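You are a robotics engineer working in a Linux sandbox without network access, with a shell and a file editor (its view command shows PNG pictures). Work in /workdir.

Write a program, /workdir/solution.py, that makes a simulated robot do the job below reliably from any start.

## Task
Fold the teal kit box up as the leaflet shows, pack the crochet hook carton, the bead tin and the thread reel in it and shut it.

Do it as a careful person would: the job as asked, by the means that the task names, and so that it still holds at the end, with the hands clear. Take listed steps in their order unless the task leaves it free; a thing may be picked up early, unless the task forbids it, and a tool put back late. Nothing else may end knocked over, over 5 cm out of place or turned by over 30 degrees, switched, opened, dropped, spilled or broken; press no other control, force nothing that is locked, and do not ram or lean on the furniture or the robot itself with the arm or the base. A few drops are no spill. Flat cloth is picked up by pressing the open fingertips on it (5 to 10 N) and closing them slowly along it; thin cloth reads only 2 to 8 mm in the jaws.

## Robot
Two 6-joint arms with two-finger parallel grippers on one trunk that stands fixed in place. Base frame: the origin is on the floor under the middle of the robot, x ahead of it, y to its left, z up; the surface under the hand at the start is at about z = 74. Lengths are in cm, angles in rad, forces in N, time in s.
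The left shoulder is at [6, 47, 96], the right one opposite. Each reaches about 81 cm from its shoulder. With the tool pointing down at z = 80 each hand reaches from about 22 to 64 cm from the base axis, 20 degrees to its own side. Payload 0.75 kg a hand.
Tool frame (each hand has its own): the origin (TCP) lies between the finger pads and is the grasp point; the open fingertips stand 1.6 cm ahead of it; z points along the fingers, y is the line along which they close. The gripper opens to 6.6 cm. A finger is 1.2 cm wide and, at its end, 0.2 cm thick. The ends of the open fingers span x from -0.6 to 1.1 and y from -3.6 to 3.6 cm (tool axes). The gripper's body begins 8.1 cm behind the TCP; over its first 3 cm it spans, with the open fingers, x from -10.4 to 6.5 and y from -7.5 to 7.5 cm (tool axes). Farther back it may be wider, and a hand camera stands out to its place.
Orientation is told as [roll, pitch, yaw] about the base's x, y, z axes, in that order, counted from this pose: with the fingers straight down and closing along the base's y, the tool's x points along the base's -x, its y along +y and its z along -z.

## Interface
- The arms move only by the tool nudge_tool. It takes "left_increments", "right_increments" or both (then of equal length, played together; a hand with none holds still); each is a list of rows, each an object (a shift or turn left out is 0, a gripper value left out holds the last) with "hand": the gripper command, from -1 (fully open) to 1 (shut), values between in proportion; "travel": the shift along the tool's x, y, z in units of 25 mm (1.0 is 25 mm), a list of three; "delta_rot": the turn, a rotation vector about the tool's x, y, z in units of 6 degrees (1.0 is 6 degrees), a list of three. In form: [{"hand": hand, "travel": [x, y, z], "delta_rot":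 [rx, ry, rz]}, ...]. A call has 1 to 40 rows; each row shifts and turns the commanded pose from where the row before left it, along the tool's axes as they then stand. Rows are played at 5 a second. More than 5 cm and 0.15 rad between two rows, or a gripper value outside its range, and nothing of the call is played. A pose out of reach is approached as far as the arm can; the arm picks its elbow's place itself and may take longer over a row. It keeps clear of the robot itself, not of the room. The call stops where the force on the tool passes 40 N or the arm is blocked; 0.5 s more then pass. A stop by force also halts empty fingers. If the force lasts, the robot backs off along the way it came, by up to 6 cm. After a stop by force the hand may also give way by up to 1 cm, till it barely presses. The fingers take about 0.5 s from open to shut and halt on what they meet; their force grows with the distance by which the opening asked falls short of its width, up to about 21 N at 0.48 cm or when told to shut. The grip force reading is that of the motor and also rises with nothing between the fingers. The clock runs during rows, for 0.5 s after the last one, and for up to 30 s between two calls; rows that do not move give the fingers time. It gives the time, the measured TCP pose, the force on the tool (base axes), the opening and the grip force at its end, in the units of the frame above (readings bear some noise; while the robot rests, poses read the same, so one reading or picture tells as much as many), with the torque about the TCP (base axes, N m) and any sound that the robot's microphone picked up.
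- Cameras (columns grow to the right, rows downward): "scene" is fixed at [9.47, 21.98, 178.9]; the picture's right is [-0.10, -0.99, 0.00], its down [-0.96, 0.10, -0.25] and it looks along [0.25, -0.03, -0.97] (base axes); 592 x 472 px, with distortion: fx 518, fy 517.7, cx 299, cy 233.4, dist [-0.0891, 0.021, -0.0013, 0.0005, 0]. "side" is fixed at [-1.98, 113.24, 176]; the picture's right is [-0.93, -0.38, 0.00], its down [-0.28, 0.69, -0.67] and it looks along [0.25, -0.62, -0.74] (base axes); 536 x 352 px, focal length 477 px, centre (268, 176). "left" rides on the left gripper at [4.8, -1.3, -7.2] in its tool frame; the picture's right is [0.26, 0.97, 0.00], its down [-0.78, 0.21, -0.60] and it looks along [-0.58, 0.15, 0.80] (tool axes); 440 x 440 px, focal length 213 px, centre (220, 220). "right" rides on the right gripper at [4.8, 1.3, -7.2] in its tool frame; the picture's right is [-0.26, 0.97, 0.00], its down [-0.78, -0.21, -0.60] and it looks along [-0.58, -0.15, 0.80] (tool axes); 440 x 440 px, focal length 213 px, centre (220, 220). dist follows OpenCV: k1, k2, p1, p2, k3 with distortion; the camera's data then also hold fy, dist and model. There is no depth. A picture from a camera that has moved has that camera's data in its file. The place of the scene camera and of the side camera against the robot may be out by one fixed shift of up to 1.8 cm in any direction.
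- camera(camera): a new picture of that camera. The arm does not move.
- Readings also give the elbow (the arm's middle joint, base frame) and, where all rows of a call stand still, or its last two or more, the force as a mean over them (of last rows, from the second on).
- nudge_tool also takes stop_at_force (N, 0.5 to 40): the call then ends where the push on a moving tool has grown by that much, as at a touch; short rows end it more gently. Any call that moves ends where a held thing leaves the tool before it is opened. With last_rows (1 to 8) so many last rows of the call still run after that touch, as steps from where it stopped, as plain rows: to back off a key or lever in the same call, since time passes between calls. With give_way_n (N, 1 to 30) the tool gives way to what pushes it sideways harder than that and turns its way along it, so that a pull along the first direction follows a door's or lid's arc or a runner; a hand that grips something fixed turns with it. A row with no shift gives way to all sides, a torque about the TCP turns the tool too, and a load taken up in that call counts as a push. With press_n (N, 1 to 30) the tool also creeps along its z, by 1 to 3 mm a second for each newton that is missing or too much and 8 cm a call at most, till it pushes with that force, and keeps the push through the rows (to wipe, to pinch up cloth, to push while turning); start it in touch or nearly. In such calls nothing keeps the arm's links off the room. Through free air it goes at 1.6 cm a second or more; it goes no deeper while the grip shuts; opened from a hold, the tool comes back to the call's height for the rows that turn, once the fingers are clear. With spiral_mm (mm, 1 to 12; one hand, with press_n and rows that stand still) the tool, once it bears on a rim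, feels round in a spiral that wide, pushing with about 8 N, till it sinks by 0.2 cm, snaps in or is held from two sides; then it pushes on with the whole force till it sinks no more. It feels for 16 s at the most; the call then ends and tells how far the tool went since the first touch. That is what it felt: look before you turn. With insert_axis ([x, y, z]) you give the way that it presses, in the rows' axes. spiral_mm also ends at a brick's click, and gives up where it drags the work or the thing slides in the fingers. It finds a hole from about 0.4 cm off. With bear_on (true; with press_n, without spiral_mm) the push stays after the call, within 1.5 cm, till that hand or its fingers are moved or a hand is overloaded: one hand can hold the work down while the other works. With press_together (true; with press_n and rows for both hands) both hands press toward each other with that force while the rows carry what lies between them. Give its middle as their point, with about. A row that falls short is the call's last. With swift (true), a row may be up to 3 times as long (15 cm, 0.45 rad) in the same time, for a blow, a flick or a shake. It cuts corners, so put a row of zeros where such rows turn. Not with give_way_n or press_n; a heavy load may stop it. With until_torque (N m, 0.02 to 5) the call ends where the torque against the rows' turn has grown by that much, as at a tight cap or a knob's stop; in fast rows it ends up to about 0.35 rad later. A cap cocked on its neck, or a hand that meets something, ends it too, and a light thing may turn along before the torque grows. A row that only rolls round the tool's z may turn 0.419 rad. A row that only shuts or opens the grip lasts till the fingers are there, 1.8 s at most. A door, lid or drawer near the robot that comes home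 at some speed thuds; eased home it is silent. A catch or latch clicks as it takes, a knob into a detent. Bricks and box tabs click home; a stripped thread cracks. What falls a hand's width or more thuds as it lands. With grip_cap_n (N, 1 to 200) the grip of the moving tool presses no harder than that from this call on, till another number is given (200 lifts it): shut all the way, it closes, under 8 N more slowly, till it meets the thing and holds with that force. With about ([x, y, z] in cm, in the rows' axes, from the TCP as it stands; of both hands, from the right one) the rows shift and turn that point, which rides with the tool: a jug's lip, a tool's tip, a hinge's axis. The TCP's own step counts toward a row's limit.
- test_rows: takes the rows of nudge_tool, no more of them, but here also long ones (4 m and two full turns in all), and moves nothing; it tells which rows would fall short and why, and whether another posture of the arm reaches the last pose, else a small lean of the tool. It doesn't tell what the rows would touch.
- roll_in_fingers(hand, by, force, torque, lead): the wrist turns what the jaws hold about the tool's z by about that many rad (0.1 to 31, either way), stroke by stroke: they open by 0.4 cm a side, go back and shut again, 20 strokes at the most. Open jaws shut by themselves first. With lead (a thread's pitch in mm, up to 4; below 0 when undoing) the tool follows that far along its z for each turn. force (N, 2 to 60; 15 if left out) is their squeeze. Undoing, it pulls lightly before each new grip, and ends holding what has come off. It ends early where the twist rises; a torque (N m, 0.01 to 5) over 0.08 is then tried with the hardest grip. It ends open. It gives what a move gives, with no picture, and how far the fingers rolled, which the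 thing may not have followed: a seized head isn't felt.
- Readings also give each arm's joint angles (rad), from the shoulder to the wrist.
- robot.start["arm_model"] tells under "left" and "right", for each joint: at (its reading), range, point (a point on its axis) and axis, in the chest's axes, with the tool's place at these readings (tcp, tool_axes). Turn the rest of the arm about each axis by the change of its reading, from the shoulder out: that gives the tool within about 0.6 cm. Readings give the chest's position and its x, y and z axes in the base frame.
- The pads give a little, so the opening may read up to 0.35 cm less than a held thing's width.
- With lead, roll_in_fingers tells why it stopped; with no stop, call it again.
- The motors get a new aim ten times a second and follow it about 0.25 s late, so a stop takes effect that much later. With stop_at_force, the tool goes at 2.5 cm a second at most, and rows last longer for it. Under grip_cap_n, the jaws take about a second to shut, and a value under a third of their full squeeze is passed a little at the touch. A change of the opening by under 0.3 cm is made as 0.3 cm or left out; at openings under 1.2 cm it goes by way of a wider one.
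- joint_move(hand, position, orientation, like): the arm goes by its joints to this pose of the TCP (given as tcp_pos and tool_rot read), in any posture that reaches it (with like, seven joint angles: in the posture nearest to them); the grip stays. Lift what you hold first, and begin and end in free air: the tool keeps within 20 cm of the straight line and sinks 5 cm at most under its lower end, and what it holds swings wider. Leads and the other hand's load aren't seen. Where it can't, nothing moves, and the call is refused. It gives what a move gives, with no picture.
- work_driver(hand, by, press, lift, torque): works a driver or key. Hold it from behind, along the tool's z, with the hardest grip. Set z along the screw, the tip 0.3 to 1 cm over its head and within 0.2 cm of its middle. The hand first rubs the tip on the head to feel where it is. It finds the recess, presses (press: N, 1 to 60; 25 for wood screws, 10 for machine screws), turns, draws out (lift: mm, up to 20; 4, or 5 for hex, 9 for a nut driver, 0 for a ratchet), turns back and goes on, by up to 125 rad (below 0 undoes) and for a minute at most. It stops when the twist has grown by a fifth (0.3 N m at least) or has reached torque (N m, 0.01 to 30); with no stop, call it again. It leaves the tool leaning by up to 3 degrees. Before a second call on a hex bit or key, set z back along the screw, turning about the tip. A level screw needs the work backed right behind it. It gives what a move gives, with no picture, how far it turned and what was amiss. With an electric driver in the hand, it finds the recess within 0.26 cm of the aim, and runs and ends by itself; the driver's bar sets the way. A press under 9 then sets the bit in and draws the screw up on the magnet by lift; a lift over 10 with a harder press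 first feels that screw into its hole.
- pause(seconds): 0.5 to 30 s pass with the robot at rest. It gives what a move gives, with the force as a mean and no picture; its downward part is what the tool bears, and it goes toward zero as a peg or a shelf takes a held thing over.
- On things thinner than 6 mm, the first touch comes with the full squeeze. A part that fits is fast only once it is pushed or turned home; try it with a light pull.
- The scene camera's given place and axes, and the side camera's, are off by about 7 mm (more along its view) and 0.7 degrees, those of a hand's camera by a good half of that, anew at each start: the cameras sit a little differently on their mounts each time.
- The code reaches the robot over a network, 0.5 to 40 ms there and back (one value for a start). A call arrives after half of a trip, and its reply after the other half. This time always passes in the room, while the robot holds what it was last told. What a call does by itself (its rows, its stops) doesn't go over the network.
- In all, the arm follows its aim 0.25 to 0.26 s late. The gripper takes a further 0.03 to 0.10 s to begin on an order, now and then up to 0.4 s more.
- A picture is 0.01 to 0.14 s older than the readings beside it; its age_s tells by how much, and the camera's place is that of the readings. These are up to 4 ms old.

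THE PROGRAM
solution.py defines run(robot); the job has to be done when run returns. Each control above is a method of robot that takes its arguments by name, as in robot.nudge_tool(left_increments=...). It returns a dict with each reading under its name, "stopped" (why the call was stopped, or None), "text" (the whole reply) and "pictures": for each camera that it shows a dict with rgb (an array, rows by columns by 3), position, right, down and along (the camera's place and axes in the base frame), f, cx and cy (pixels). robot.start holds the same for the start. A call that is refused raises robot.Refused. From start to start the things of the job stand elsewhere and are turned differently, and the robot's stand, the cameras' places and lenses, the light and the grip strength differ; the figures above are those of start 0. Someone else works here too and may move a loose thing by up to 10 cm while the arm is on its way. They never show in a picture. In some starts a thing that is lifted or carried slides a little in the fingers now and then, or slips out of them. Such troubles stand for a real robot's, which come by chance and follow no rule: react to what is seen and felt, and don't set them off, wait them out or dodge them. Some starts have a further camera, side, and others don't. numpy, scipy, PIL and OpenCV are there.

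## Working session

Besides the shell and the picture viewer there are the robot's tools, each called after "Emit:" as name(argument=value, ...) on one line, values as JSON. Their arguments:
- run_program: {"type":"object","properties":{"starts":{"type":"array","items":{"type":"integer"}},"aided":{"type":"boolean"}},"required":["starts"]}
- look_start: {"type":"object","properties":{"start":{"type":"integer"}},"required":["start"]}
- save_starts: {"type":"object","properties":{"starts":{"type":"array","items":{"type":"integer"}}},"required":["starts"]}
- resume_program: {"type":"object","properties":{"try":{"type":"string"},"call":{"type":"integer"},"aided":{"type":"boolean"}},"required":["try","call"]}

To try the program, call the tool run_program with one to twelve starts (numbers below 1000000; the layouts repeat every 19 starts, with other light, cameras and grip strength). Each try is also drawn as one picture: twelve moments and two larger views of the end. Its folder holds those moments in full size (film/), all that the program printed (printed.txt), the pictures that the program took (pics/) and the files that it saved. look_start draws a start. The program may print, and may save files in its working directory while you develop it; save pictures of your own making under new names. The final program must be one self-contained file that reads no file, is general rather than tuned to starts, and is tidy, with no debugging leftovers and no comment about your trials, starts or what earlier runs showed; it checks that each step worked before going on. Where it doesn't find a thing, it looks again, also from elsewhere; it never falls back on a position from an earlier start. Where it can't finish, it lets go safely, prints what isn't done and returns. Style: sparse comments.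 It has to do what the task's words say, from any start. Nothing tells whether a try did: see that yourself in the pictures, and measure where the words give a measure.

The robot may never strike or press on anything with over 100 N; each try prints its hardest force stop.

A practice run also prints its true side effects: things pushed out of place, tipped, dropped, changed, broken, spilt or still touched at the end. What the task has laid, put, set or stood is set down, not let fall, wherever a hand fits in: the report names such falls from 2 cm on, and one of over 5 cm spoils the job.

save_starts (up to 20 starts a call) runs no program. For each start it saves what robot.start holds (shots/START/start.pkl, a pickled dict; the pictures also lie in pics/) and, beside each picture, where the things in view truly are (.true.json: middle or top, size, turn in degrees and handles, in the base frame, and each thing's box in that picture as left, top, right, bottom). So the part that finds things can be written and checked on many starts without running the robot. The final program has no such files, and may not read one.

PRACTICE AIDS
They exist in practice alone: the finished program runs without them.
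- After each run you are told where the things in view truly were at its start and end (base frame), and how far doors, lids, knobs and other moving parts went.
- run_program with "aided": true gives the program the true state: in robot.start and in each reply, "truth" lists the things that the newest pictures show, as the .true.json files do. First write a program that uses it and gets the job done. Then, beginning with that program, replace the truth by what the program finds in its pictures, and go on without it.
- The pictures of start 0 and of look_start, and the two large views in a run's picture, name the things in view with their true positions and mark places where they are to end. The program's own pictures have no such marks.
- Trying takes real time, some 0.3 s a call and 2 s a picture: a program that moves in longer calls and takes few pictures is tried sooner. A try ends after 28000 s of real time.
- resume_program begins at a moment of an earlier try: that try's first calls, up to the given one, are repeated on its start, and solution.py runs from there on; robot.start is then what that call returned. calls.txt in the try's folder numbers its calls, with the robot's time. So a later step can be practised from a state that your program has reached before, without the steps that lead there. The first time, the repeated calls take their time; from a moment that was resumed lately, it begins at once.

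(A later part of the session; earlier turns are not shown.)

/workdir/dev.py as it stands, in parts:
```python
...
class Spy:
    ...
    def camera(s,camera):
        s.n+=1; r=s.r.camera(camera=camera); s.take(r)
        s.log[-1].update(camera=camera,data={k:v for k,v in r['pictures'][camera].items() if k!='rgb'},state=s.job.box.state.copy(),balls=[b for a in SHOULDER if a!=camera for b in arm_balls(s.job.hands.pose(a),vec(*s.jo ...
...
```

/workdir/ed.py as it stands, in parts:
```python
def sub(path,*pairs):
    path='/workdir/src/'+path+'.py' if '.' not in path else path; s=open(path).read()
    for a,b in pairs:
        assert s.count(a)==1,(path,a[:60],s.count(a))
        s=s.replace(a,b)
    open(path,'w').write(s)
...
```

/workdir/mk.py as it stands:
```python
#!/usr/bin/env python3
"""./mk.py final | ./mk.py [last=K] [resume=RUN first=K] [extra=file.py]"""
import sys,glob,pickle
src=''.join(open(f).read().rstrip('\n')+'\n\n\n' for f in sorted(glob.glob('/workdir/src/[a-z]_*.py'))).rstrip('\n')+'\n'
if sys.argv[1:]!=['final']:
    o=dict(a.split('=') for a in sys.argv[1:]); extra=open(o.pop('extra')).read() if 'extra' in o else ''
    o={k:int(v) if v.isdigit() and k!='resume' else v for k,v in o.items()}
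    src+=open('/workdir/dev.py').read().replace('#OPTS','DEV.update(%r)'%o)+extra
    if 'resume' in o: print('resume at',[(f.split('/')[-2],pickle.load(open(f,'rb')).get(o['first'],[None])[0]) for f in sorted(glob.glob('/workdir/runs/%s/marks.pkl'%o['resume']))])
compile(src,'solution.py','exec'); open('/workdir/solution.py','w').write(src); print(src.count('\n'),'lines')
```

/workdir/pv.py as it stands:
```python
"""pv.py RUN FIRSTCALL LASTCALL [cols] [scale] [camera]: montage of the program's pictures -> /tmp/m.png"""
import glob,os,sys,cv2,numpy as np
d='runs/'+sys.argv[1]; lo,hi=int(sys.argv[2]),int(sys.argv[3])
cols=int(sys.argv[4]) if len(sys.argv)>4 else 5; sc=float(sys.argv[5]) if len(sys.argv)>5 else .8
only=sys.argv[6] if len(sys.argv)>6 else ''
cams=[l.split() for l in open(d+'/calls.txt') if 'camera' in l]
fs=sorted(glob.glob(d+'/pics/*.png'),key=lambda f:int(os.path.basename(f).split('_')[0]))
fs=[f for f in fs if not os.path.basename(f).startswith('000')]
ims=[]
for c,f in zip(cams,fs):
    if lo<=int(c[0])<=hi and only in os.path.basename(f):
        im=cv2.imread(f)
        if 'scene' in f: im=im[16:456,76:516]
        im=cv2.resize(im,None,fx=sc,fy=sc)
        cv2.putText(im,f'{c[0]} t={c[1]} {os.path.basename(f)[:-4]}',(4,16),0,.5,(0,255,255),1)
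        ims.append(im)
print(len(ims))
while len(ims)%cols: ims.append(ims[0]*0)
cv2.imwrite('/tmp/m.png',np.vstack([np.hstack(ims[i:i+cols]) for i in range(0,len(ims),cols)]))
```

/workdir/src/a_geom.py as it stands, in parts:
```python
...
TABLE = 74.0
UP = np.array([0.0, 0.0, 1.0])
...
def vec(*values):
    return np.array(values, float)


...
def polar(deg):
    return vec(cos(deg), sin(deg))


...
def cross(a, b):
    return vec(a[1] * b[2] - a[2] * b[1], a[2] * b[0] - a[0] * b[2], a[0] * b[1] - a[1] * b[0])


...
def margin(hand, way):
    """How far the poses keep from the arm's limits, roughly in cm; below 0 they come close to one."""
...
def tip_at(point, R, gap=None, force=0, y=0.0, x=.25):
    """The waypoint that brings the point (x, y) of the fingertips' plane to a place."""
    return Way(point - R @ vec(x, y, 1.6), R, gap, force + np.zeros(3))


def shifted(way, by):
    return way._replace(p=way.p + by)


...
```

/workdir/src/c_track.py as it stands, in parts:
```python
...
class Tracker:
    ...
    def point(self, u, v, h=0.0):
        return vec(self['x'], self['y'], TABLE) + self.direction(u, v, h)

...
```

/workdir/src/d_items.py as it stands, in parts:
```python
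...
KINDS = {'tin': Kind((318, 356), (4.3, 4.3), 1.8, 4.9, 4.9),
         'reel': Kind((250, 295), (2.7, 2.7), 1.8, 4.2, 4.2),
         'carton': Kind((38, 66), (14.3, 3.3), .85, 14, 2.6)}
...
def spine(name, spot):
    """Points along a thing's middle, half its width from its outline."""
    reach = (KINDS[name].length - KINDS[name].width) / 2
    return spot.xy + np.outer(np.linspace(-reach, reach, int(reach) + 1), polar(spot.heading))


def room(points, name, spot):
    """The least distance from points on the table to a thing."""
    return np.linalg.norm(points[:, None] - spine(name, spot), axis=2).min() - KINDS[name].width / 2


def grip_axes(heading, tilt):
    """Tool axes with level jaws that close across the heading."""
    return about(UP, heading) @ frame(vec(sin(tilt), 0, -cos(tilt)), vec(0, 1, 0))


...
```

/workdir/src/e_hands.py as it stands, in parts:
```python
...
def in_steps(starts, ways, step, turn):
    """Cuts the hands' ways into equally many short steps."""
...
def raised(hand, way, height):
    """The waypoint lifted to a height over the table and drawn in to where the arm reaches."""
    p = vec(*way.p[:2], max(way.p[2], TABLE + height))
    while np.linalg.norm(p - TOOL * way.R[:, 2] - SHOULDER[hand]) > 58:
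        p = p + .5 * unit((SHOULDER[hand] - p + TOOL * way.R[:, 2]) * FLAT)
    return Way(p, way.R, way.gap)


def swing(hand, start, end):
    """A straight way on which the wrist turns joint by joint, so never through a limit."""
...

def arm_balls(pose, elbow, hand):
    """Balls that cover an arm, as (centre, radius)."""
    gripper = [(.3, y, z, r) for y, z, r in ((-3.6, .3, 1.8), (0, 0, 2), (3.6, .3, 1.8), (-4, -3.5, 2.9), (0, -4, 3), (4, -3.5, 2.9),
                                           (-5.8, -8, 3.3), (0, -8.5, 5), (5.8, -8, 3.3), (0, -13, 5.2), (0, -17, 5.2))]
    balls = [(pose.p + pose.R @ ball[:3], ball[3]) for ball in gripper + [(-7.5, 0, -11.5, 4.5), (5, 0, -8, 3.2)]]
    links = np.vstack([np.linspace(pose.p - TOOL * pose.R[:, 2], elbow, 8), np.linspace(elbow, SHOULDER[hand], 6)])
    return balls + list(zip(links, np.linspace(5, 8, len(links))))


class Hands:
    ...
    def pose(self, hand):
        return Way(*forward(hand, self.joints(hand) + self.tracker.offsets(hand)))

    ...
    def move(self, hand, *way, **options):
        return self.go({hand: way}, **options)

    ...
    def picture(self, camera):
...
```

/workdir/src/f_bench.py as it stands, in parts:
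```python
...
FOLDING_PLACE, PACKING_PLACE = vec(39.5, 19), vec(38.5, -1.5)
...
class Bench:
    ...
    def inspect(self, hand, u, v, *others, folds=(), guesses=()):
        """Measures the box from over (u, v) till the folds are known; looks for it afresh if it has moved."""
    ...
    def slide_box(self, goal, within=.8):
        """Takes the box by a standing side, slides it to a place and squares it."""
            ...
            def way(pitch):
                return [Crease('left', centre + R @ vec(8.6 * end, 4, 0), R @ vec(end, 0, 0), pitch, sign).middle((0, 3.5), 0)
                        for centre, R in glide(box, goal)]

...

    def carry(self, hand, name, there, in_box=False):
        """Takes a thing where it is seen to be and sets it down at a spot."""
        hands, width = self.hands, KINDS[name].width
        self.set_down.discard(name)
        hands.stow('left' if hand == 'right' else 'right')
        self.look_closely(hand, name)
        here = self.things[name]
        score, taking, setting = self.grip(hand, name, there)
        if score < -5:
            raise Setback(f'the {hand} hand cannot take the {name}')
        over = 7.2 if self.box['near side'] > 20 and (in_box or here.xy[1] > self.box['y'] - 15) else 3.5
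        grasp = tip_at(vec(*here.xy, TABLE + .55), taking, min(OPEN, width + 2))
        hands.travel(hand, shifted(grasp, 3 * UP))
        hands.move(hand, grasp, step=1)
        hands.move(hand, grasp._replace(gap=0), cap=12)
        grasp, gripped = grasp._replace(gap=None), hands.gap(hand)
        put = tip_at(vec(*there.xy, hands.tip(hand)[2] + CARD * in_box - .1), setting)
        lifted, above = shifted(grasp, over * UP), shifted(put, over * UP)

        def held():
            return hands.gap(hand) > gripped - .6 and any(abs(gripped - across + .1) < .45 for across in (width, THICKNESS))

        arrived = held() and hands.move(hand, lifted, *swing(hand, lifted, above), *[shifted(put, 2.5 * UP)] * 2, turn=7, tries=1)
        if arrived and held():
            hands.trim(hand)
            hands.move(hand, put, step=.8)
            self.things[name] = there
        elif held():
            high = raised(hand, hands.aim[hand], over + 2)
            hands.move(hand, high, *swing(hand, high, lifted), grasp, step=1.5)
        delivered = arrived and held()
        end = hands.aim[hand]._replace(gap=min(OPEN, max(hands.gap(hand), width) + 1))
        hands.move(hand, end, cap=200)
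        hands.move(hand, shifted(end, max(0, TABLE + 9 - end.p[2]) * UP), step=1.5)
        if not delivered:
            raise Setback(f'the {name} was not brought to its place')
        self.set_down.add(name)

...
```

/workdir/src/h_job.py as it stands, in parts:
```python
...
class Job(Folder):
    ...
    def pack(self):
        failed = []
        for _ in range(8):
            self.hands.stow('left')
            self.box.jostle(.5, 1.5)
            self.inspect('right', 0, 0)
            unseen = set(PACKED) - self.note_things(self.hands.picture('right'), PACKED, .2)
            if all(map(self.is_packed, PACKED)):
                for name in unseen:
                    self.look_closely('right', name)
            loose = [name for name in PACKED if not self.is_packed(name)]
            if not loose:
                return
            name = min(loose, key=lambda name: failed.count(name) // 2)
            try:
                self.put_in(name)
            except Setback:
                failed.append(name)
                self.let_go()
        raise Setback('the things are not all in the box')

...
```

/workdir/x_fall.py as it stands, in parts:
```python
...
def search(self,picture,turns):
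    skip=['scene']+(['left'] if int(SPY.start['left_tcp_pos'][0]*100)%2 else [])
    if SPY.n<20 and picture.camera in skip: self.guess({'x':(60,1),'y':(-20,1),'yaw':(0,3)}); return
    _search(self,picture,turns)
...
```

```bash
cd /workdir; awk '/== 11/,/== 12/' runs/072_start108/trace.txt | cut -c1-175 | head -90
```

```text
558 == 11 pack the things
559   . travel  L12 (-9.49 45.95 22.67) g6.60/0 F[10, -2, 2] fw=90 t=95 iw=84 bw=13 l=9 fl=82 ns=90 nw=93 nfe=90 fs=90 fw=93 box [37.7, -1.1, 74.1] 1.0 t0
560   . travel  R19 (-0.76 -1.40 19.34) g6.60/0 F[-12, -17, -4] fw=90 t=95 iw=84 bw=13 fl=82 ns=90 nw=93 nfe=90 nbe=93 fs=90 fbe=91 box [37.7, -1.1, 74.1] 1.0 t0
560   MISS right [ 0.15 -0.09 -0.59] 1.3
562   SEE sr q0.03 0.00 0 c281 (38.6 -1.1 0) d(0.05 -0.15 -0.6) bw 12~2[13] l 8~2[9] 
563   THINGS r carton UNSEEN tin UNSEEN reel UNSEEN
563 carry right carton Spot(xy=array([38.55921352,  2.3764337 ]), heading=0.3551181284018321)
564   . travel  R11 (11.06 -23.75 12.71) g6.60/0 F[2, 1, 5] fw=90 t=95 iw=84 l=9 fl=82 ns=90 nw=93 nfe=90 nbe=93 fs=90 fw=93 fbe=91 box [37.7, -1.1, 74.1] 1.0 t0
565   THINGS r carton [ 51.2 -24.2] h90 [1.1 0.2]
566   . travel  R15 (12.36 -23.26 3.46) g4.60/0 F[1, 2, 4] fw=90 t=95 iw=84 bw=13 l=9 fl=82 ns=90 nw=93 nfe=90 nbe=93 fs=90 fw=93 fbe=91 box [37.7, -1.1, 74.1] 1.0 t0
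567   . carry  R3 (12.31 -23.26 0.51) g4.60/0 F[-9, -3, 5] fw=90 t=95 iw=84 bw=13 l=9 fl=82 ns=90 nw=93 nfe=90 nbe=93 fs=90 fw=93 fbe=91 box [37.7, -1.1, 74.1] 1.0 t0
568   . carry  R1 (12.42 -23.24 0.46) g2.53/9 F[-9, -4, 4] fw=90 t=95 iw=84 bw=13 l=9 fl=82 ns=90 nw=93 nfe=90 nbe=93 fs=90 fw=93 fbe=91 box [37.7, -1.1, 74.1] 1.0 t0
569   . carry  R26 (0.16 3.38 3.14) g2.53/10 F[1, 2, 4] fw=90 t=95 iw=84 bw=13 l=9 fl=82 ns=90 nw=93 nfe=90 nbe=93 fs=90 fw=93 fbe=91 box [37.7, -1.1, 74.1] 1.0 t0
570   . carry  R4 (0.04 3.50 0.70) g2.53/10 F[-4, -9, 5] fw=90 t=95 iw=84 bw=13 l=9 fl=82 ns=90 nw=93 nfe=90 nbe=93 fs=90 fw=93 fbe=91 box [37.7, -1.1, 74.1] 1.0 t0
571   . carry  R1 (0.09 3.42 0.51) g3.63/0 F[-4, -8, 4] fw=90 t=95 iw=84 bw=13 l=9 fl=82 ns=90 nw=93 nfe=90 nbe=93 fs=90 fw=93 fbe=91 box [37.7, -1.1, 74.1] 1.0 t0
572   . carry  R5 (0.08 3.53 7.43) g3.63/0 F[-1, -1, -7] fw=90 t=95 iw=84 bw=13 l=9 fl=82 ns=90 nw=93 nfe=90 nbe=93 fs=90 fw=93 fbe=91 box [37.7, -1.1, 74.1] 1.0 t0
573   . travel  R12 (-0.91 -1.49 19.87) g6.60/0 F[5, 8, -2] fw=90 t=95 iw=84 bw=13 l=9 fl=82 ns=90 nw=93 nfe=90 nbe=93 fs=90 fw=93 fbe=91 box [37.7, -1.1, 74.1] 1.0 t0
575   SEE sr q0.04 0.00 1 c278 (38.6 -1.1 1) d(0.11 -0.15 -0.5) l 8~1[9] 
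576   THINGS r carton [39.   2.5] h1 [1.1 0.4] tin UNSEEN reel UNSEEN
576 carry right tin Spot(xy=array([34.85873834, -3.16092727]), heading=0.5289923064538092)
577   . travel  R11 (-5.88 -25.45 12.77) g6.60/0 F[0, 2, 5] fw=90 t=95 iw=84 l=9 fl=82 ns=90 nw=93 nfe=90 nbe=93 fs=90 fw=93 box [37.7, -1.1, 74.1] 1.0 t0
578   THINGS r tin [ 34.3 -25.9] h180 [1.  0.2]
579   . travel  R7 (-4.47 -24.85 3.62) g6.60/0 F[3, 2, 5] fw=90 t=95 iw=84 l=9 fl=82 ns=90 nw=93 nfe=90 nbe=93 fs=90 fw=93 fbe=91 box [37.7, -1.1, 74.1] 1.0 t0
580   . carry  R3 (-4.53 -24.68 0.42) g6.60/0 F[3, 1, 4] fw=90 t=95 iw=84 l=9 fl=82 ns=90 nw=93 nfe=90 nbe=93 fs=90 fw=93 fbe=91 box [37.7, -1.1, 74.1] 1.0 t0
581   . carry  R1 (-4.66 -24.73 0.26) g4.77/10 F[2, 1, 4] fw=90 t=95 iw=84 l=9 fl=82 ns=90 nw=93 nfe=90 nbe=93 fs=90 fw=93 fbe=91 box [37.7, -1.1, 74.1] 1.0 t0
582   . carry  R20 (-3.31 -1.91 2.91) g4.77/9 F[1, 2, 4] fw=90 t=95 iw=84 bw=13 l=9 fl=82 ns=90 nw=93 nfe=90 nbe=93 fs=90 fbe=91 box [37.7, -1.1, 74.1] 1.0 t0
583   . carry  R4 (-3.88 -2.06 0.44) g4.77/9 F[2, 1, 5] fw=90 t=95 iw=84 bw=13 l=9 fl=82 ns=90 nw=93 nfe=90 nbe=93 fs=90 fbe=91 box [37.7, -1.1, 74.1] 1.0 t0
584   . carry  R1 (-3.91 -2.04 0.30) g5.87/0 F[2, 3, 4] fw=90 t=95 iw=84 bw=13 l=9 fl=82 ns=90 nw=93 nfe=90 nbe=93 fs=90 fbe=91 box [37.7, -1.1, 74.1] 1.0 t0
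585   . carry  R5 (-3.94 -2.00 7.51) g5.87/0 F[0, 0, -6] fw=90 t=95 iw=84 bw=13 l=9 fl=82 ns=90 nw=93 nfe=90 nbe=93 fs=90 fbe=91 box [37.7, -1.1, 74.1] 1.0 t0
586   . travel  R10 (-1.00 -1.42 19.93) g6.58/0 F[-2, -4, -5] fw=90 t=95 iw=84 bw=13 fl=82 ns=90 nw=93 nfe=90 nbe=93 fs=90 fw=93 fbe=91 box [37.7, -1.1, 74.1] 1.0 t0
588   SEE sr q0.04 0.00 0 c283 (38.7 -1.1 1) d(0.15 -0.17 -0.3)  
589   THINGS r carton [38.9  2.5] h0 [1.  0.4] tin [34.8 -3.2] h90 [0.9 0.2] reel UNSEEN
589 carry right reel Spot(xy=array([42.5110417 , -3.29458452]), heading=0.670156814878637)
590   . travel  R11 (17.96 -23.70 12.88) g6.58/0 F[3, 2, 5] fw=90 t=95 iw=84 l=9 fl=82 ns=90 nw=93 nfe=90 fs=90 fw=93 fbe=91 box [37.7, -1.1, 74.1] 1.0 t0
591   THINGS r reel [ 58.1 -24. ] h180 [0.9 0.1]
592   . travel  R7 (19.12 -23.05 3.54) g6.18/0 F[3, 1, 5] fw=90 t=95 iw=84 bw=13 l=9 fl=82 ns=90 nw=93 nfe=90 fs=90 fw=93 fbe=91 box [37.7, -1.1, 74.1] 1.0 t0
593   . carry  R3 (18.94 -23.14 0.44) g6.18/0 F[1, 0, 4] fw=90 t=95 iw=84 bw=13 l=9 fl=82 ns=90 nw=93 nfe=90 fs=90 fw=93 fbe=91 box [37.7, -1.1, 74.1] 1.0 t0
594   . carry  R1 (18.75 -23.21 0.11) g0.00/9 F[-8, -4, 3] fw=90 t=95 iw=84 bw=13 l=9 fl=82 ns=90 nw=93 nfe=90 fs=90 fw=93 fbe=91 box [37.7, -1.1, 74.1] 1.0 t0
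595   . carry  R1 (18.74 -23.20 0.09) g5.21/0 F[0, 0, 2] fw=90 t=95 iw=84 bw=13 l=9 fl=82 ns=90 nw=93 nfe=90 fs=90 fw=93 fbe=91 box [37.7, -1.1, 74.1] 1.0 t0
596   . carry  R5 (19.08 -22.93 7.36) g5.21/0 F[-1, -1, -6] fw=90 t=95 iw=84 bw=13 l=9 fl=82 ns=90 nw=93 nfe=90 fs=90 fw=93 fbe=91 box [37.7, -1.1, 74.1] 1.0 t0
596 SETBACK carry the reel was not brought to its place
597   .   L3 (-9.53 45.99 22.75) g6.60/0 F[3, -2, -5] fw=90 t=95 iw=84 bw=13 l=9 fl=82 ns=90 nw=93 nfe=90 fs=90 fw=93 fbe=91 box [37.7, -1.1, 74.1] 1.0 t0
598   .   R3 (19.02 -22.76 8.45) g6.60/0 F[2, 0, -7] fw=90 t=95 iw=84 bw=13 l=9 fl=82 ns=90 nw=93 nfe=90 fs=90 fw=93 fbe=91 box [37.7, -1.1, 74.1] 1.0 t0
599   . travel  R12 (-0.96 -1.33 19.68) g6.60/0 F[-10, -17, -4] fw=90 t=95 iw=84 bw=13 fl=82 ns=90 nw=93 nfe=90 nbe=93 fs=90 fw=93 fbe=91 box [37.7, -1.1, 74.1] 1.0 t0
601   SEE sr q0.04 0.00 1 c282 (38.7 -1.1 1) d(0.12 -0.16 -0.5)  
602   THINGS r carton [39.   2.5] h1 [1.1 0.4] tin [34.8 -3.2] h90 [0.9 0.2] reel UNSEEN
602 carry right reel Spot(xy=array([42.47473722, -3.30142324]), heading=0.534943915912627)
603   . travel  R11 (18.25 -23.27 12.93) g6.60/0 F[-3, -2, 2] fw=90 t=95 iw=84 l=9 fl=82 ns=90 nw=93 nfe=90 fs=90 fw=93 fbe=91 box [37.7, -1.1, 74.1] 1.0 t0
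604   THINGS r reel [ 56.5 -30.2] h90 [ 0.8 -0.1]
605   . travel  R5 (16.59 -29.55 12.87) g6.60/0 F[3, 2, 4] fw=90 t=95 iw=84 bw=13 l=9 fl=82 ns=90 nw=93 nfe=90 fs=90 fw=93 fbe=91 box [37.7, -1.1, 74.1] 1.0 t0
606   THINGS r reel [ 56.6 -30.2] h180 [ 0.9 -0.1]
607   . travel  R7 (17.65 -29.30 3.57) g6.20/0 F[1, 1, 4] fw=90 t=95 iw=84 bw=13 l=9 fl=82 ns=90 nw=93 nfe=90 fs=90 fw=93 fbe=91 box [37.7, -1.1, 74.1] 1.0 t0
608   . carry  R3 (17.64 -29.32 0.62) g6.20/0 F[2, 0, 4] fw=90 t=95 iw=84 bw=13 l=9 fl=82 ns=90 nw=93 nfe=90 fs=90 fw=93 fbe=91 box [37.7, -1.1, 74.1] 1.0 t0
609   . carry  R1 (17.55 -29.34 0.31) g4.09/10 F[-7, -4, 4] fw=90 t=95 iw=84 bw=13 l=9 fl=82 ns=90 nw=93 nfe=90 fs=90 fw=93 fbe=91 box [37.7, -1.1, 74.1] 1.0 t0
610   . carry  R24 (3.81 -2.07 2.80) g4.09/10 F[2, 1, 5] fw=90 t=95 iw=84 bw=13 l=9 fl=82 ns=90 nfe=90 nbe=93 fs=90 fw=93 fbe=91 box [37.7, -1.1, 74.1] 1.0 t0
611   . carry  R4 (3.76 -2.13 0.50) g4.09/9 F[-2, -2, 6] fw=90 t=95 iw=84 bw=13 l=9 fl=82 ns=90 nfe=90 nbe=93 fs=90 fw=93 fbe=91 box [37.7, -1.1, 74.1] 1.0 t0
612   . carry  R1 (3.73 -2.16 0.20) g5.19/0 F[2, 3, 3] fw=90 t=95 iw=84 bw=13 l=9 fl=82 ns=90 nfe=90 nbe=93 fs=90 fw=93 fbe=91 box [38.0, -1.2, 74.1] 1.0 t0
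613   . carry  R5 (3.89 -2.43 7.51) g5.19/0 F[0, -1, -7] fw=90 t=95 iw=84 bw=13 l=9 fl=82 ns=90 nfe=90 nbe=93 fs=90 fw=93 fbe=91 box [38.0, -1.2, 74.1] 1.0 t0
614   . travel  R6 (-0.88 -1.53 20.36) g6.60/0 F[0, 0, -6] fw=90 t=95 iw=84 bw=13 fl=82 ns=90 nw=93 nfe=90 nbe=93 fs=90 fw=93 fbe=91 box [38.0, -1.2, 74.1] 1.0 t0
616   SEE sr q0.04 0.00 1 c278 (39.0 -1.2 1) d(0.13 -0.17 -0.4)  
617   THINGS r carton [39.1  2.4] h1 [1.1 0.4] tin [34.9 -3.2] h180 [0.9 0.4] reel [42.7 -3.2] h153 [0.9 0.2]
617 -- calls 59 fw=90 t=95 iw=84 bw=13 l=9 fl=82 ns=90 nw=93 nfe=90 nbe=93 fs=90 fw=93 ffe=90 fbe=91 box [38.0, -1.2, 74.1] 1.0 t0
617 == 12 shut the lid
```

```bash
cd /workdir && cat > jumps.py <<'E'
import glob,pickle,numpy as np,sys,re
for f in sorted(glob.glob('runs/0[5-9]*/log.pkl')+glob.glob('runs/1*/log.pkl')):
    try: L=pickle.load(open(f,'rb'))
    except Exception as e: continue
    last={}
    for k,e in enumerate(L):
        if not isinstance(e,dict): continue
        for t in e.get('truth') or []:
            n=t['name']
            if n not in('teal kit box','crochet hook carton','bead tin','thread reel'): continue
            c=np.array(t['centre'])
            if n in last:
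                c0,y0,k0=last[n]; d=np.linalg.norm((c-c0)[:2])
                if d>2.5:
                    tags=[L[j].get('tag') for j in range(k0+1,k+1)]
                    gaps=[min(L[j].get('left_finger_gap',9),L[j].get('right_finger_gap',9)) for j in range(k0,k+1)]
                    if n=='teal kit box':
                        ok=not any(x in('slide_box','drag_blank') for x in tags) and (d>4 or all(x in('travel','carry','') for x in tags))
                    else:
                        ok=not('carry' in tags and min(gaps)<5.1) and all(x in('travel','carry','','find_things') for x in tags)
                    if ok:
                        def dist(j): return min(np.linalg.norm(np.array(L[j][h+'_tcp_pos'])-c0) for h in('left','right')) if 'left_tcp_pos' in L[j] else -1
                        print(f.split('/')[1],n.split()[-1],'call',e['n'],'t=%.0f'%e.get('time_s',-1),'d=%.1f'%d,'dyaw',round(t['yaw']-y0),set(tags),'dist %.0f->%.0f'%(dist(k0),dist(k)))
            last[n]=c,t['yaw'],k
E
python3 jumps.py 2>&1 | cut -c1-150 | head -70
```

```text
050_start4 reel call 60 t=156 d=2.5 dyaw 0 {'travel'} dist -1->5
050_start4 reel call 61 t=157 d=5.0 dyaw -1 {'carry'} dist 6->4
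051_start16 tin call 513 t=870 d=6.0 dyaw 0 {'travel'} dist -1->5
051_start8 tin call 50 t=128 d=6.9 dyaw 1 {'travel'} dist -1->4
052_start4 box call 413 t=729 d=5.9 dyaw -9 {'travel'} dist 14->15
052_start4 box call 449 t=801 d=6.0 dyaw -9 {'travel'} dist 14->16
052_start6 box call 793 t=1253 d=5.5 dyaw 0 {'tuck_flap'} dist 12->9
053_start0 box call 287 t=548 d=2.5 dyaw 2 {''} dist 11->14
053_start10 box call 338 t=600 d=3.4 dyaw -5 {'travel'} dist 12->14
053_start12 carton call 39 t=91 d=6.1 dyaw -4 {'travel'} dist -1->4
053_start12 box call 298 t=530 d=4.3 dyaw -3 {'travel'} dist 13->13
056_start23 tin call 50 t=139 d=4.9 dyaw 2 {'travel'} dist -1->5
056_start23 tin call 51 t=140 d=3.2 dyaw 1 {'carry'} dist 7->6
056_start24 tin call 40 t=98 d=5.3 dyaw -2 {'travel'} dist -1->4
056_start26 box call 423 t=740 d=5.9 dyaw -4 {'lever_up'} dist 26->27
056_start26 box call 438 t=760 d=21.6 dyaw 55 {'travel'} dist -1->26
056_start26 box call 442 t=768 d=40.1 dyaw -73 {'travel'} dist -1->28
056_start26 box call 446 t=777 d=32.7 dyaw 103 {'travel'} dist -1->21
056_start26 box call 450 t=784 d=30.5 dyaw -6 {'travel'} dist -1->30
056_start26 box call 454 t=792 d=51.7 dyaw 70 {'travel'} dist -1->38
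056_start26 box call 458 t=800 d=43.8 dyaw -252 {'travel'} dist -1->30
056_start26 box call 462 t=809 d=52.9 dyaw 181 {'travel'} dist -1->34
056_start32 carton call 40 t=122 d=6.2 dyaw -1 {'travel'} dist -1->4
056_start34 carton call 41 t=118 d=5.8 dyaw 0 {'travel'} dist -1->5
056_start36 reel call 629 t=1034 d=6.3 dyaw 0 {'travel'} dist -1->4
064_start54 carton call 40 t=109 d=5.9 dyaw 0 {'travel'} dist -1->5
064_start59 box call 695 t=1258 d=11.5 dyaw 11 {'travel'} dist -1->11
064_start59 carton call 695 t=1258 d=10.8 dyaw 10 {'travel'} dist -1->10
064_start59 tin call 695 t=1258 d=11.7 dyaw 10 {'travel'} dist -1->10
064_start59 reel call 695 t=1258 d=10.4 dyaw 12 {'travel'} dist -1->11
065_start62 tin call 485 t=831 d=5.4 dyaw -1 {'travel'} dist -1->4
065_start66 carton call 40 t=118 d=5.9 dyaw 0 {'travel'} dist -1->5
066_start76 tin call 50 t=134 d=6.1 dyaw 1 {'travel'} dist -1->4
066_start78 tin call 65 t=151 d=5.4 dyaw 1 {'travel'} dist -1->4
066_start78 tin call 66 t=152 d=2.8 dyaw 0 {'carry'} dist 7->6
068_start76 carton call 41 t=118 d=5.7 dyaw 0 {'travel'} dist -1->4
068_start78 tin call 623 t=1068 d=5.4 dyaw 2 {'travel'} dist -1->5
068_start78 tin call 624 t=1069 d=3.3 dyaw -1 {'carry'} dist 7->6
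068_start88 reel call 553 t=929 d=5.7 dyaw 1 {'travel'} dist -1->5
072_start108 reel call 592 t=998 d=5.5 dyaw 0 {'travel'} dist -1->4
```

```bash
cd /workdir && cat > solution.py <<'E'
def run(robot):
    r = robot.start
    print(r['text'][:1500])
    for c in ('scene', 'right', 'left'):
        r = robot.camera(camera=c)
        print(c, [(t['name'], t['centre'], t['yaw'], t.get('tilt')) for t in r.get('truth') or [] if t['name'] in ('teal kit box', 'crochet hook carton', 'bead tin', 'thread reel')])
E
```

```text
(no output)
```

Emit:
resume_program(try="071_start108", call=620, aided=true)

```text
start 108: the program ran to its end; ended at 1042 s after 3 calls; force stops 9, the hardest at 42 N; side effects: kit box roll is still touched; kb hook is still touched; picture: runs/073_start108/film.png
truly, at the start (base frame, cm): teal kit box middle [36.0, 18.3, 74.1], turned -15.0 degrees; crochet hook carton middle [41.5, -16.4, 74.8], turned 21.0 degrees; teal kit box inside top [36.1, 18.5, 74.2], turned -15.0 degrees; bead tin middle [32.0, -7.0, 74.9], turned -87.0 degrees; thread reel middle [51.9, -3.5, 74.9], turned -118.0 degrees; teal kit box back wall middle [38.9, 29.1, 74.1], turned to 0.0 degrees (shut 90.0, open 0.0); teal kit box right back ear middle [49.8, 26.2, 74.1], turned to 0.0 degrees (shut 90.0, open 0.0); teal kit box right side middle [47.0, 15.5, 74.1], turned to 0.0 degrees (shut 90.0, open 0.0); teal kit box inner wall middle [31.7, 1.9, 74.1], turned to -0.0 degrees (shut 90.0, open 0.0); teal kit box left back ear middle [28.0, 31.9, 74.1], turned to 0.0 degrees (shut 90.0, open 0.0); teal kit box right front ear middle [44.1, 4.7, 74.1], turned to 0.0 degrees (shut 90.0, open 0.0); teal kit box left side middle [25.1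, 21.2, 74.1], turned to 0.0 degrees (shut 90.0, open 0.0); teal kit box wall top middle [32.5, 4.7, 74.1], turned to -0.0 degrees (shut 90.0, open 0.0); teal kit box lid middle [41.6, 39.6, 74.1], turned to -0.0 degrees (shut 90.0, open 0.0); teal kit box right lid wing middle [51.8, 37.3, 74.1], turned to 0.0 degrees (shut 90.0, open 0.0); teal kit box front wall middle [33.2, 7.5, 74.1], turned to 0.0 degrees (shut 90.0, open 0.0)
truly, at the end (base frame, cm): teal kit box middle [33.9, 8.5, 74.1], turned 10.0 degrees; crochet hook carton middle [38.2, 2.4, 80.3], turned 0.0 degrees; bead tin middle [33.3, -26.1, 74.9], turned -109.0 degrees; thread reel middle [57.1, -24.0, 74.9], turned -163.0 degrees; teal kit box wall top middle [35.4, 0.5, 79.5], turned to 95.8 degrees (shut 90.0, open 0.0); teal kit box inner wall middle [35.3, 0.7, 76.8], turned to 83.9 degrees (shut 90.0, open 0.0); teal kit box front wall middle [35.4, 0.2, 76.8], turned to 90.5 degrees (shut 90.0, open 0.0); teal kit box left front ear middle [29.8, -0.6, 76.8], turned to 90.1 degrees (shut 90.0, open 0.0); teal kit box right side middle [42.4, 10.0, 76.8], turned to 90.0 degrees (shut 90.0, open 0.0); teal kit box left side middle [25.5, 7.0, 76.8], turned to 89.8 degrees (shut 90.0, open 0.0); teal kit box right back ear middle [38.1, 17.7, 76.8], turned to 87.7 degrees (shut 90.0, open 0.0); teal kit box lid flap middle [29.0, 36.4, 83.3], turned to 81.7 degrees (shut 90.0, open 0.0); teal kit box left back ear middle [26.9, 15.5, 76.8], turned to 92.1 degrees (shut 90.0, open 0.0); teal kit box back wall middle [32.0, 19.5, 74.6], turned to 11.8 degrees (shut 90.0, open 0.0); teal kit box right lid wing middle [38.4, 30.5, 80.3], turned to 92.0 degrees (shut 90.0, open 0.0); teal kit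 box lid middle [30.2, 29.5, 78.2], turned to 9.7 degrees (shut 90.0, open 0.0)
truly, parts that move: teal kit box back wall turns from 90 (shut) to 0 (open) degrees: 0 at the start, -9.8 to 11.8 on the way, 11.8 at the end; teal kit box right back ear turns from 90 (shut) to 0 (open) degrees: 0 at the start, -49.1 to 88.3 on the way, 87.7 at the end; teal kit box right side turns from 90 (shut) to 0 (open) degrees: 0 at the start, 0 to 158.1 on the way, 90 at the end; teal kit box inner wall turns from 90 (shut) to 0 (open) degrees: -0 at the start, -0.2 to 134.7 on the way, 83.9 at the end; teal kit box left back ear turns from 90 (shut) to 0 (open) degrees: 0 at the start, -55.5 to 93 on the way, 92.1 at the end; teal kit box right front ear turns from 90 (shut) to 0 (open) degrees: 0 at the start, -49.2 to 162.1 on the way, 90.1 at the end; teal kit box left side turns from 90 (shut) to 0 (open) degrees: 0 at the start, 0 to 156.7 on the way, 89.8 at the end; teal kit box wall top turns from 90 (shut) to 0 (open) degrees: -0 at the start, -0.1 to 96.2 on the way, 95.8 at the end
time_s: 1042.3
left_tcp_pos: [27.69, 44.18, 97.97]
left_tool_rot: [-0.054, 0.047, -0.082]
left_contact_force: [3.6, -0.5, -0.9]
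left_moment: [0.03, -0.05, 0.0]
left_finger_gap: 6.6
left_gripper_force: 0.2
left_joint angles: [0.08, -0.396, 0.0, 2.241, 0.054, 1.346, -0.016]
left_elbow: [-0.1, 47.48, 126.0]
right_tcp_pos: [38.4, 1.99, 81.56]
right_tool_rot: [-0.045, -0.569, 0.066]
right_contact_force: [-1.9, 0.1, 19.5]
right_moment: [-0.52, 0.18, -0.22]
right_finger_gap: 2.62
right_gripper_force: 13.1
right_joint angles: [1.157, 0.857, 0.0, 1.154, -0.637, 0.991, 1.422]
right_elbow: [16.71, -22.71, 111.2]
right joints allow a turn about the tool's z of: [1.571, -4.363]
chest position: [-0.03, -0.01, 96.01]
chest axes: [[1.0, 0.0, 0.0003], [0.0, 1.0, 0.0001], [-0.0003, -0.0001, 1.0]]
stops so far: 9, the hardest at 42 N
scene [('teal kit box', [33.9, 8.5, 74.1], 10.0, 0), ('crochet hook carton', [38.2, 2.4, 80.3], 0.0, 6), ('bead tin', [33.3, -26.1, 74.9], -109.0, 0), ('thread reel', [57.1, -24.0, 74.9], -163.0, 0)]
right [('teal kit box', [33.9, 8.5, 74.1], 10.0, 0), ('crochet hook carton', [38.2, 2.4, 80.3], 0.0, 6), ('bead tin', [33.3, -26.1, 74.9], -109.0, 0), ('thread reel', [57.1, -24.0, 74.9], -163.0, 0)]
left [('teal kit box', [33.9, 8.5, 74.1], 10.0, 0), ('crochet hook carton', [38.2, 2.4, 80.3], 0.0, 6), ('bead tin', [33.3, -26.1, 74.9], -109.0, 0), ('thread reel', [57.1, -24.0, 74.9], -163.0, 0)]
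```

```bash
cd /workdir && ./mk.py final && cat > t_sw.py <<'E'
from solution import *
def low(taking,setting,here,there,over=7.2):
    grasp=tip_at(vec(*here,TABLE+.55),taking); put=tip_at(vec(*there,TABLE+.55),setting)
    a,b=shifted(grasp,over*UP),shifted(put,over*UP)
    along=np.cross(taking[:,1],UP)
    pts=np.array([vec(*here,TABLE)+s*7*along+t*1.3*taking[:,1] for s in(-1,1) for t in(-1,1)])
    loc=(pts-grasp.p)@taking
    out=[]
    for w in in_steps({'right':a},{'right':swing('right',a,b)},2,7)['right']:
        P=w.p+loc@w.R.T; k=P[:,2].argmin(); out.append((P[k,2]-TABLE,P[k,1]))
    return np.array(out)
for tilt in (0,10,-10,20,-20,30,40):
  for h0 in (90,270):
    for h1 in (0,180):
        t,s=grip_axes(h0,tilt),grip_axes(h1,tilt)
        m=[margin('right',[tip_at(vec(51.2,-24.2,74.5),t)]),margin('right',[tip_at(vec(38.5,2.4,74.5),s)])]
        if min(m)<-1: continue
        try: o=low(t,s,(51.2,-24.2),(38.5,2.4))
        except Setback: continue
        print(tilt,h0,h1,np.round(m,1),'lowest %.1f at y %.0f'%tuple(o[o[:,0].argmin()]),len(o))
E
python3 t_sw.py | head -40
```

```text
1843 lines
10 90 0 [5.8 0. ] lowest 6.5 at y -7 16
10 270 0 [5. 0.] lowest 7.0 at y -17 16
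-10 90 180 [4.8 0.3] lowest 7.0 at y -15 16
-10 270 180 [5.7 0.3] lowest 5.4 at y -17 42
20 90 0 [5.2 1.8] lowest 5.5 at y -8 18
20 270 0 [3.1 1.8] lowest 6.9 at y -17 16
-20 90 180 [2.8 2. ] lowest 6.9 at y -17 16
-20 270 180 [5.1 2. ] lowest 3.9 at y -17 48
30 90 0 [5.1 3.2] lowest 4.3 at y -8 22
30 270 0 [1.  3.2] lowest 6.9 at y -16 15
40 90 0 [5.7 3.5] lowest 2.7 at y -8 24
40 270 0 [-1.   3.5] lowest 6.9 at y -22 15
```

```bash
cd /workdir; python3 pv.py 071_start108 626 668 6 .68; for n in 657 659 661 663 667 669 671; do python3 -c "
import json,glob
for f in glob.glob('runs/071_start108/pics/${n}_*.json'):
    d=json.load(open(f)); print(f[-14:],d['position'],d['along'])"; done; awk '$1>=625 && $1<=672' runs/071_start108/calls.txt | awk '{printf "%s:%s:%s ", $1,$2,substr($4,1,3)}'
```

```text
21
657_right.json [33.44, -6.91, 103.36] [0.4745, 0.4319, -0.767]
659_right.json [29.74, 4.23, 94.82] [0.5064, -0.4884, -0.7106]
661_right.json [43.39, -7.14, 93.26] [-0.5839, 0.4893, -0.6478]
663_right.json [30.21, -8.48, 92.11] [0.5771, 0.6386, -0.509]
667_right.json [31.91, 4.63, 94.26] [0.4902, -0.5194, -0.6999]
669_right.json [44.67, -6.94, 93.67] [-0.5714, 0.5074, -0.645]
671_right.json [31.55, -8.1, 91.96] [0.5875, 0.6281, -0.5103]
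625:1051.1:nud 626:1051.2:cam 627:1051.2:cam 628:1052.9:cam 629:1057.6:nud 630:1057.6:cam 631:1064.8:nud 632:1064.8:cam 633:1069.3:nud 634:1069.3:cam 635:1073.0:nud 636:1073.0:cam 637:1077.5:nud 638:1077.5:cam 639:1084.8:nud 640:1084.8:cam 641:1089.3:nud 642:1089.3:cam 643:1092.9:nud 644:1092.9:cam 645:1097.4:nud 646:1097.4:cam 647:1100.9:nud 648:1102.0:nud 649:1107.5:nud 650:1111.3:nud 651:1112.6:nud 652:1113.3:nud 653:1114.8:nud 654:1118.0:nud 655:1118.0:cam 656:1118.0:cam 657:1129.2:nud 658:1129.2:cam 659:1129.3:cam 660:1132.4:cam 661:1137.1:nud 662:1137.2:cam 663:1140.0:nud 664:1140.0:cam 665:1144.5:nud 666:1144.5:cam 667:1149.2:nud 668:1149.2:cam 669:1153.7:nud 670:1153.7:cam 671:1156.5:nud 672:1156.6:cam 
```

View /tmp/m.png

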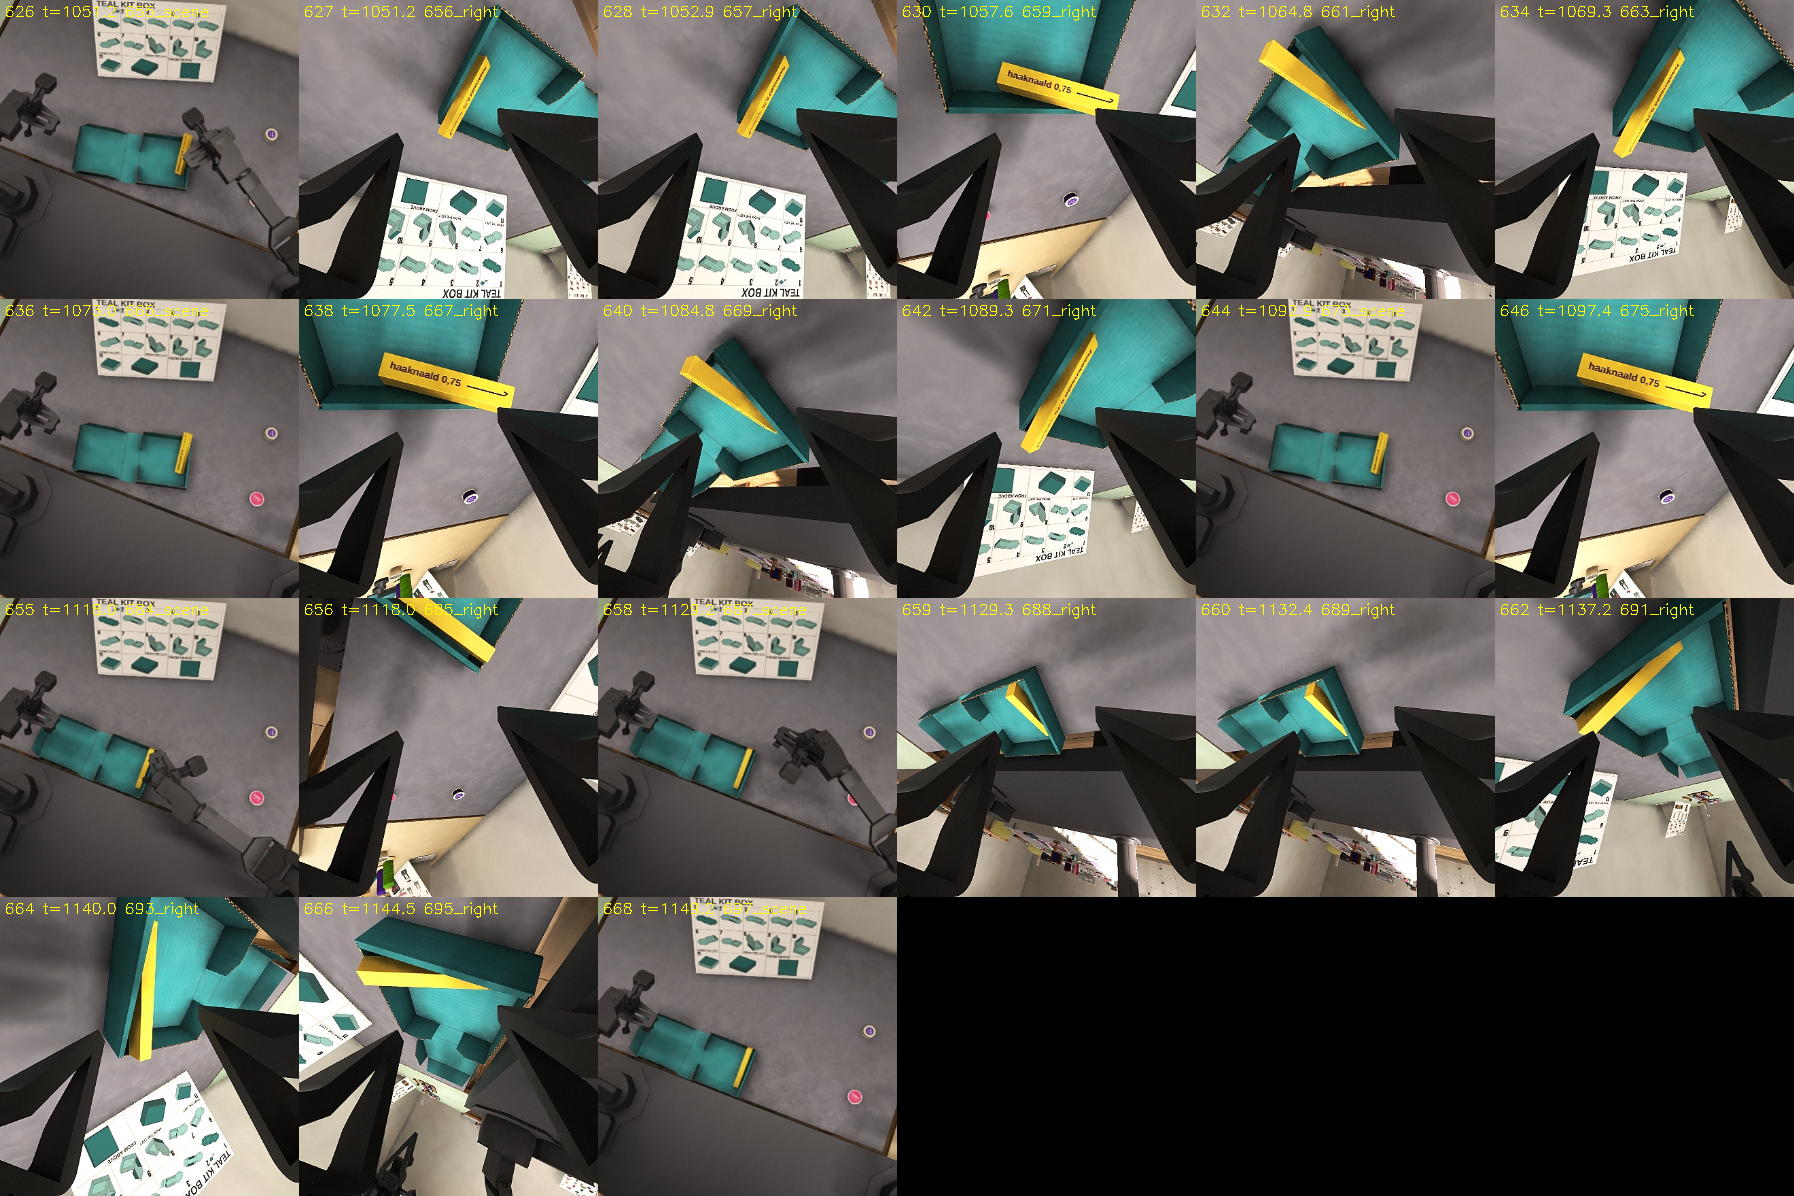

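```bash
cd /workdir && cat ed.py | head -20; cat > t_ed.py <<'E'
from ed import sub
sub('src/e_hands.py',
('''def arm_balls(pose, elbow, hand):''',
'''def swing_load(hand, start, end, underside, height):
    """A swing that keeps a load's underside, given in tool axes, a height over the table while the wrist tips it."""
    return [raised(hand, way, height - (underside @ way.R[2]).min()) for way in swing(hand, start, end)]


def arm_balls(pose, elbow, hand):'''))
sub('src/d_items.py',
('''def room(points, name, spot):''',
'''def underside(name, spot, grasp):
    """The rim of a thing's underside in the axes of the hand that takes it."""
    rim = [vec(*(xy + KINDS[name].width / 2 * polar(a)), TABLE) for xy in spine(name, spot) for a in range(0, 360, 45)]
    return (np.array(rim) - grasp.p) @ grasp.R


def room(points, name, spot):'''))
sub('src/f_bench.py',
('''    def carry(self, hand, name, there, in_box=False):''',
'''    def box_has_moved(self):
        seen = deepcopy(self.box)
        seen.search(self.hands.picture('scene'), range(-20, 21, 4))
        return np.linalg.norm(seen.point(0, 0) - self.box.point(0, 0)) > 3

    def carry(self, hand, name, there, in_box=False):'''),
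('''        over = 7.2 if''','''        over = 7.6 if'''),
('''        lifted, above = shifted(grasp, over * UP), shifted(put, over * UP)
''','''        lifted, above, load = shifted(grasp, over * UP), shifted(put, over * UP), underside(name, here, grasp)
'''),
('''        arrived = held() and hands.move(hand, lifted, *swing(hand, lifted, above), *[shifted(put, 2.5 * UP)] * 2, turn=7, tries=1)
        if arrived and held():
''','''        def bring():
            if not hands.move(hand, lifted, *swing_load(hand, lifted, above, load, over), turn=7, tries=1):
                return False
            if not held() or in_box and self.box_has_moved():
                return False
            low = shifted(put, 2.5 * UP)
            return hands.move(hand, low, low, tries=1) and hands.pose(hand).p[2] < low.p[2] + 1.5

        arrived = held() and bring()
        if arrived and held():
'''),
('''*swing(hand, high, lifted), grasp, step=1.5)''','''*swing_load(hand, high, lifted, load, over), grasp, step=1.5)'''))
sub('src/h_job.py',
('''            self.inspect('right', 0, 0)
''','''            self.inspect('right', 0, 0)
            if np.linalg.norm(self.box.point(0, 0)[:2] - PACKING_PLACE) > 4 or abs(self.box['yaw']) > 12:
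                self.slide_box(PACKING_PLACE, 2)
                continue
'''))
E
PYTHONPATH=. python3 t_ed.py; grep -n "def polar" -A3 src/a_geom.py; grep -n "class Plan" -A32 src/*.py | cut -c1-170 | head -50; cat x_drop.py | cut -c1-200
```

```text
def sub(path,*pairs):
    path='/workdir/src/'+path+'.py' if '.' not in path else path; s=open(path).read()
    for a,b in pairs:
        assert s.count(a)==1,(path,a[:60],s.count(a))
        s=s.replace(a,b)
    open(path,'w').write(s)
def between(path,a,b,new):
    path='/workdir/src/'+path+'.py' if '.' not in path else path; s=open(path).read(); i=s.index(a); j=s.index(b,i) if b else len(s)
    open(path,'w').write(s[:i]+new+s[j:])
44:def polar(deg):
45-    return vec(cos(deg), sin(deg))
46-
47-
src/b_model.py:166:class Plan:
src/b_model.py-167-    """A top view of the table as a raster."""
src/b_model.py-168-
src/b_model.py-169-    def __init__(self, low=(10, -55), high=(80, 80), per_cm=2):
src/b_model.py-170-        self.low, self.per_cm = vec(*low), per_cm
src/b_model.py-171-        self.xy = np.stack(np.meshgrid(*[np.arange(a, b, 1 / per_cm) for a, b in zip(low, high)], indexing='ij'), -1)
src/b_model.py-172-
src/b_model.py-173-    def of(self, picture, image, place, axes, height=0.0):
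src/b_model.py-174-        points = (np.dstack([self.xy, np.full(self.xy.shape[:2], TABLE + height)]) - place) @ axes.T
src/b_model.py-175-        uv = np.float32(np.where(points[..., 2:] > 1, picture.pixels(points), -9))
src/b_model.py-176-        return cv2.remap(image, uv[..., 0], uv[..., 1], cv2.INTER_LINEAR)
src/b_model.py-177-
src/b_model.py-178-    def cells(self, xy):
src/b_model.py-179-        return np.clip(np.int32(np.round((xy - self.low) * self.per_cm)), 0, np.array(self.xy.shape[:2]) - 1)
src/b_model.py-180-
src/b_model.py-181-    def distances(self, areas):
src/b_model.py-182-        """How far each cell is from the nearest of the areas, each the hull of some points."""
src/b_model.py-183-        free = np.ones(self.xy.shape[:2], np.uint8)
src/b_model.py-184-        for area in areas:
src/b_model.py-185-            cv2.fillConvexPoly(free, cv2.convexHull(self.cells(area)[:, ::-1].copy()), 0)
src/b_model.py-186-        return cv2.distanceTransform(free, cv2.DIST_L2, 5) / self.per_cm
src/b_model.py-187-
src/b_model.py-188-
_mv=Hands.move
def mv(self,hand,*way,**o):
    if SPY.tag=='carry' and o.get('tries')==1:
        if not hasattr(SPY,'plan'):
            rs=np.random.RandomState(int(abs(SPY.start['left_tcp_pos'][0]*100+SPY.start['right_tcp_pos'][1]*1000)))
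            SPY.plan={(False,rs.randint(2)):rs.uniform(.1,.9),(True,rs.randint(3)):rs.uniform(.3,1)}; SPY.count={True:0,False:0}
        packing=SPY.job.box['front']>60; k=SPY.count[packing]; SPY.count[packing]+=1
        if (packing,k) in SPY.plan:
            path=in_steps(self.aim,{hand:way},1,7)[hand]; share=SPY.plan[packing,k]
            _mv(self,hand,*path[:max(1,int(len(path)*share))],turn=7)
            here=self.aim[hand]; _mv(self,hand,here._replace(gap=OPEN),here,here); _mv(self,hand,here._replace(gap=0),here)
            self.picture('scene'); self.picture(hand)
            SPY.say('DROP',k,'%.2f'%share,[(n,SPY.T[n]['centre'],SPY.T[n].get('tilt')) for n in KINDS if n in SPY.T]); SPY.trouble.append('%d DROP'%SPY.n)
            return False
    return _mv(self,hand,*way,**o)
Hands.move=mv
```

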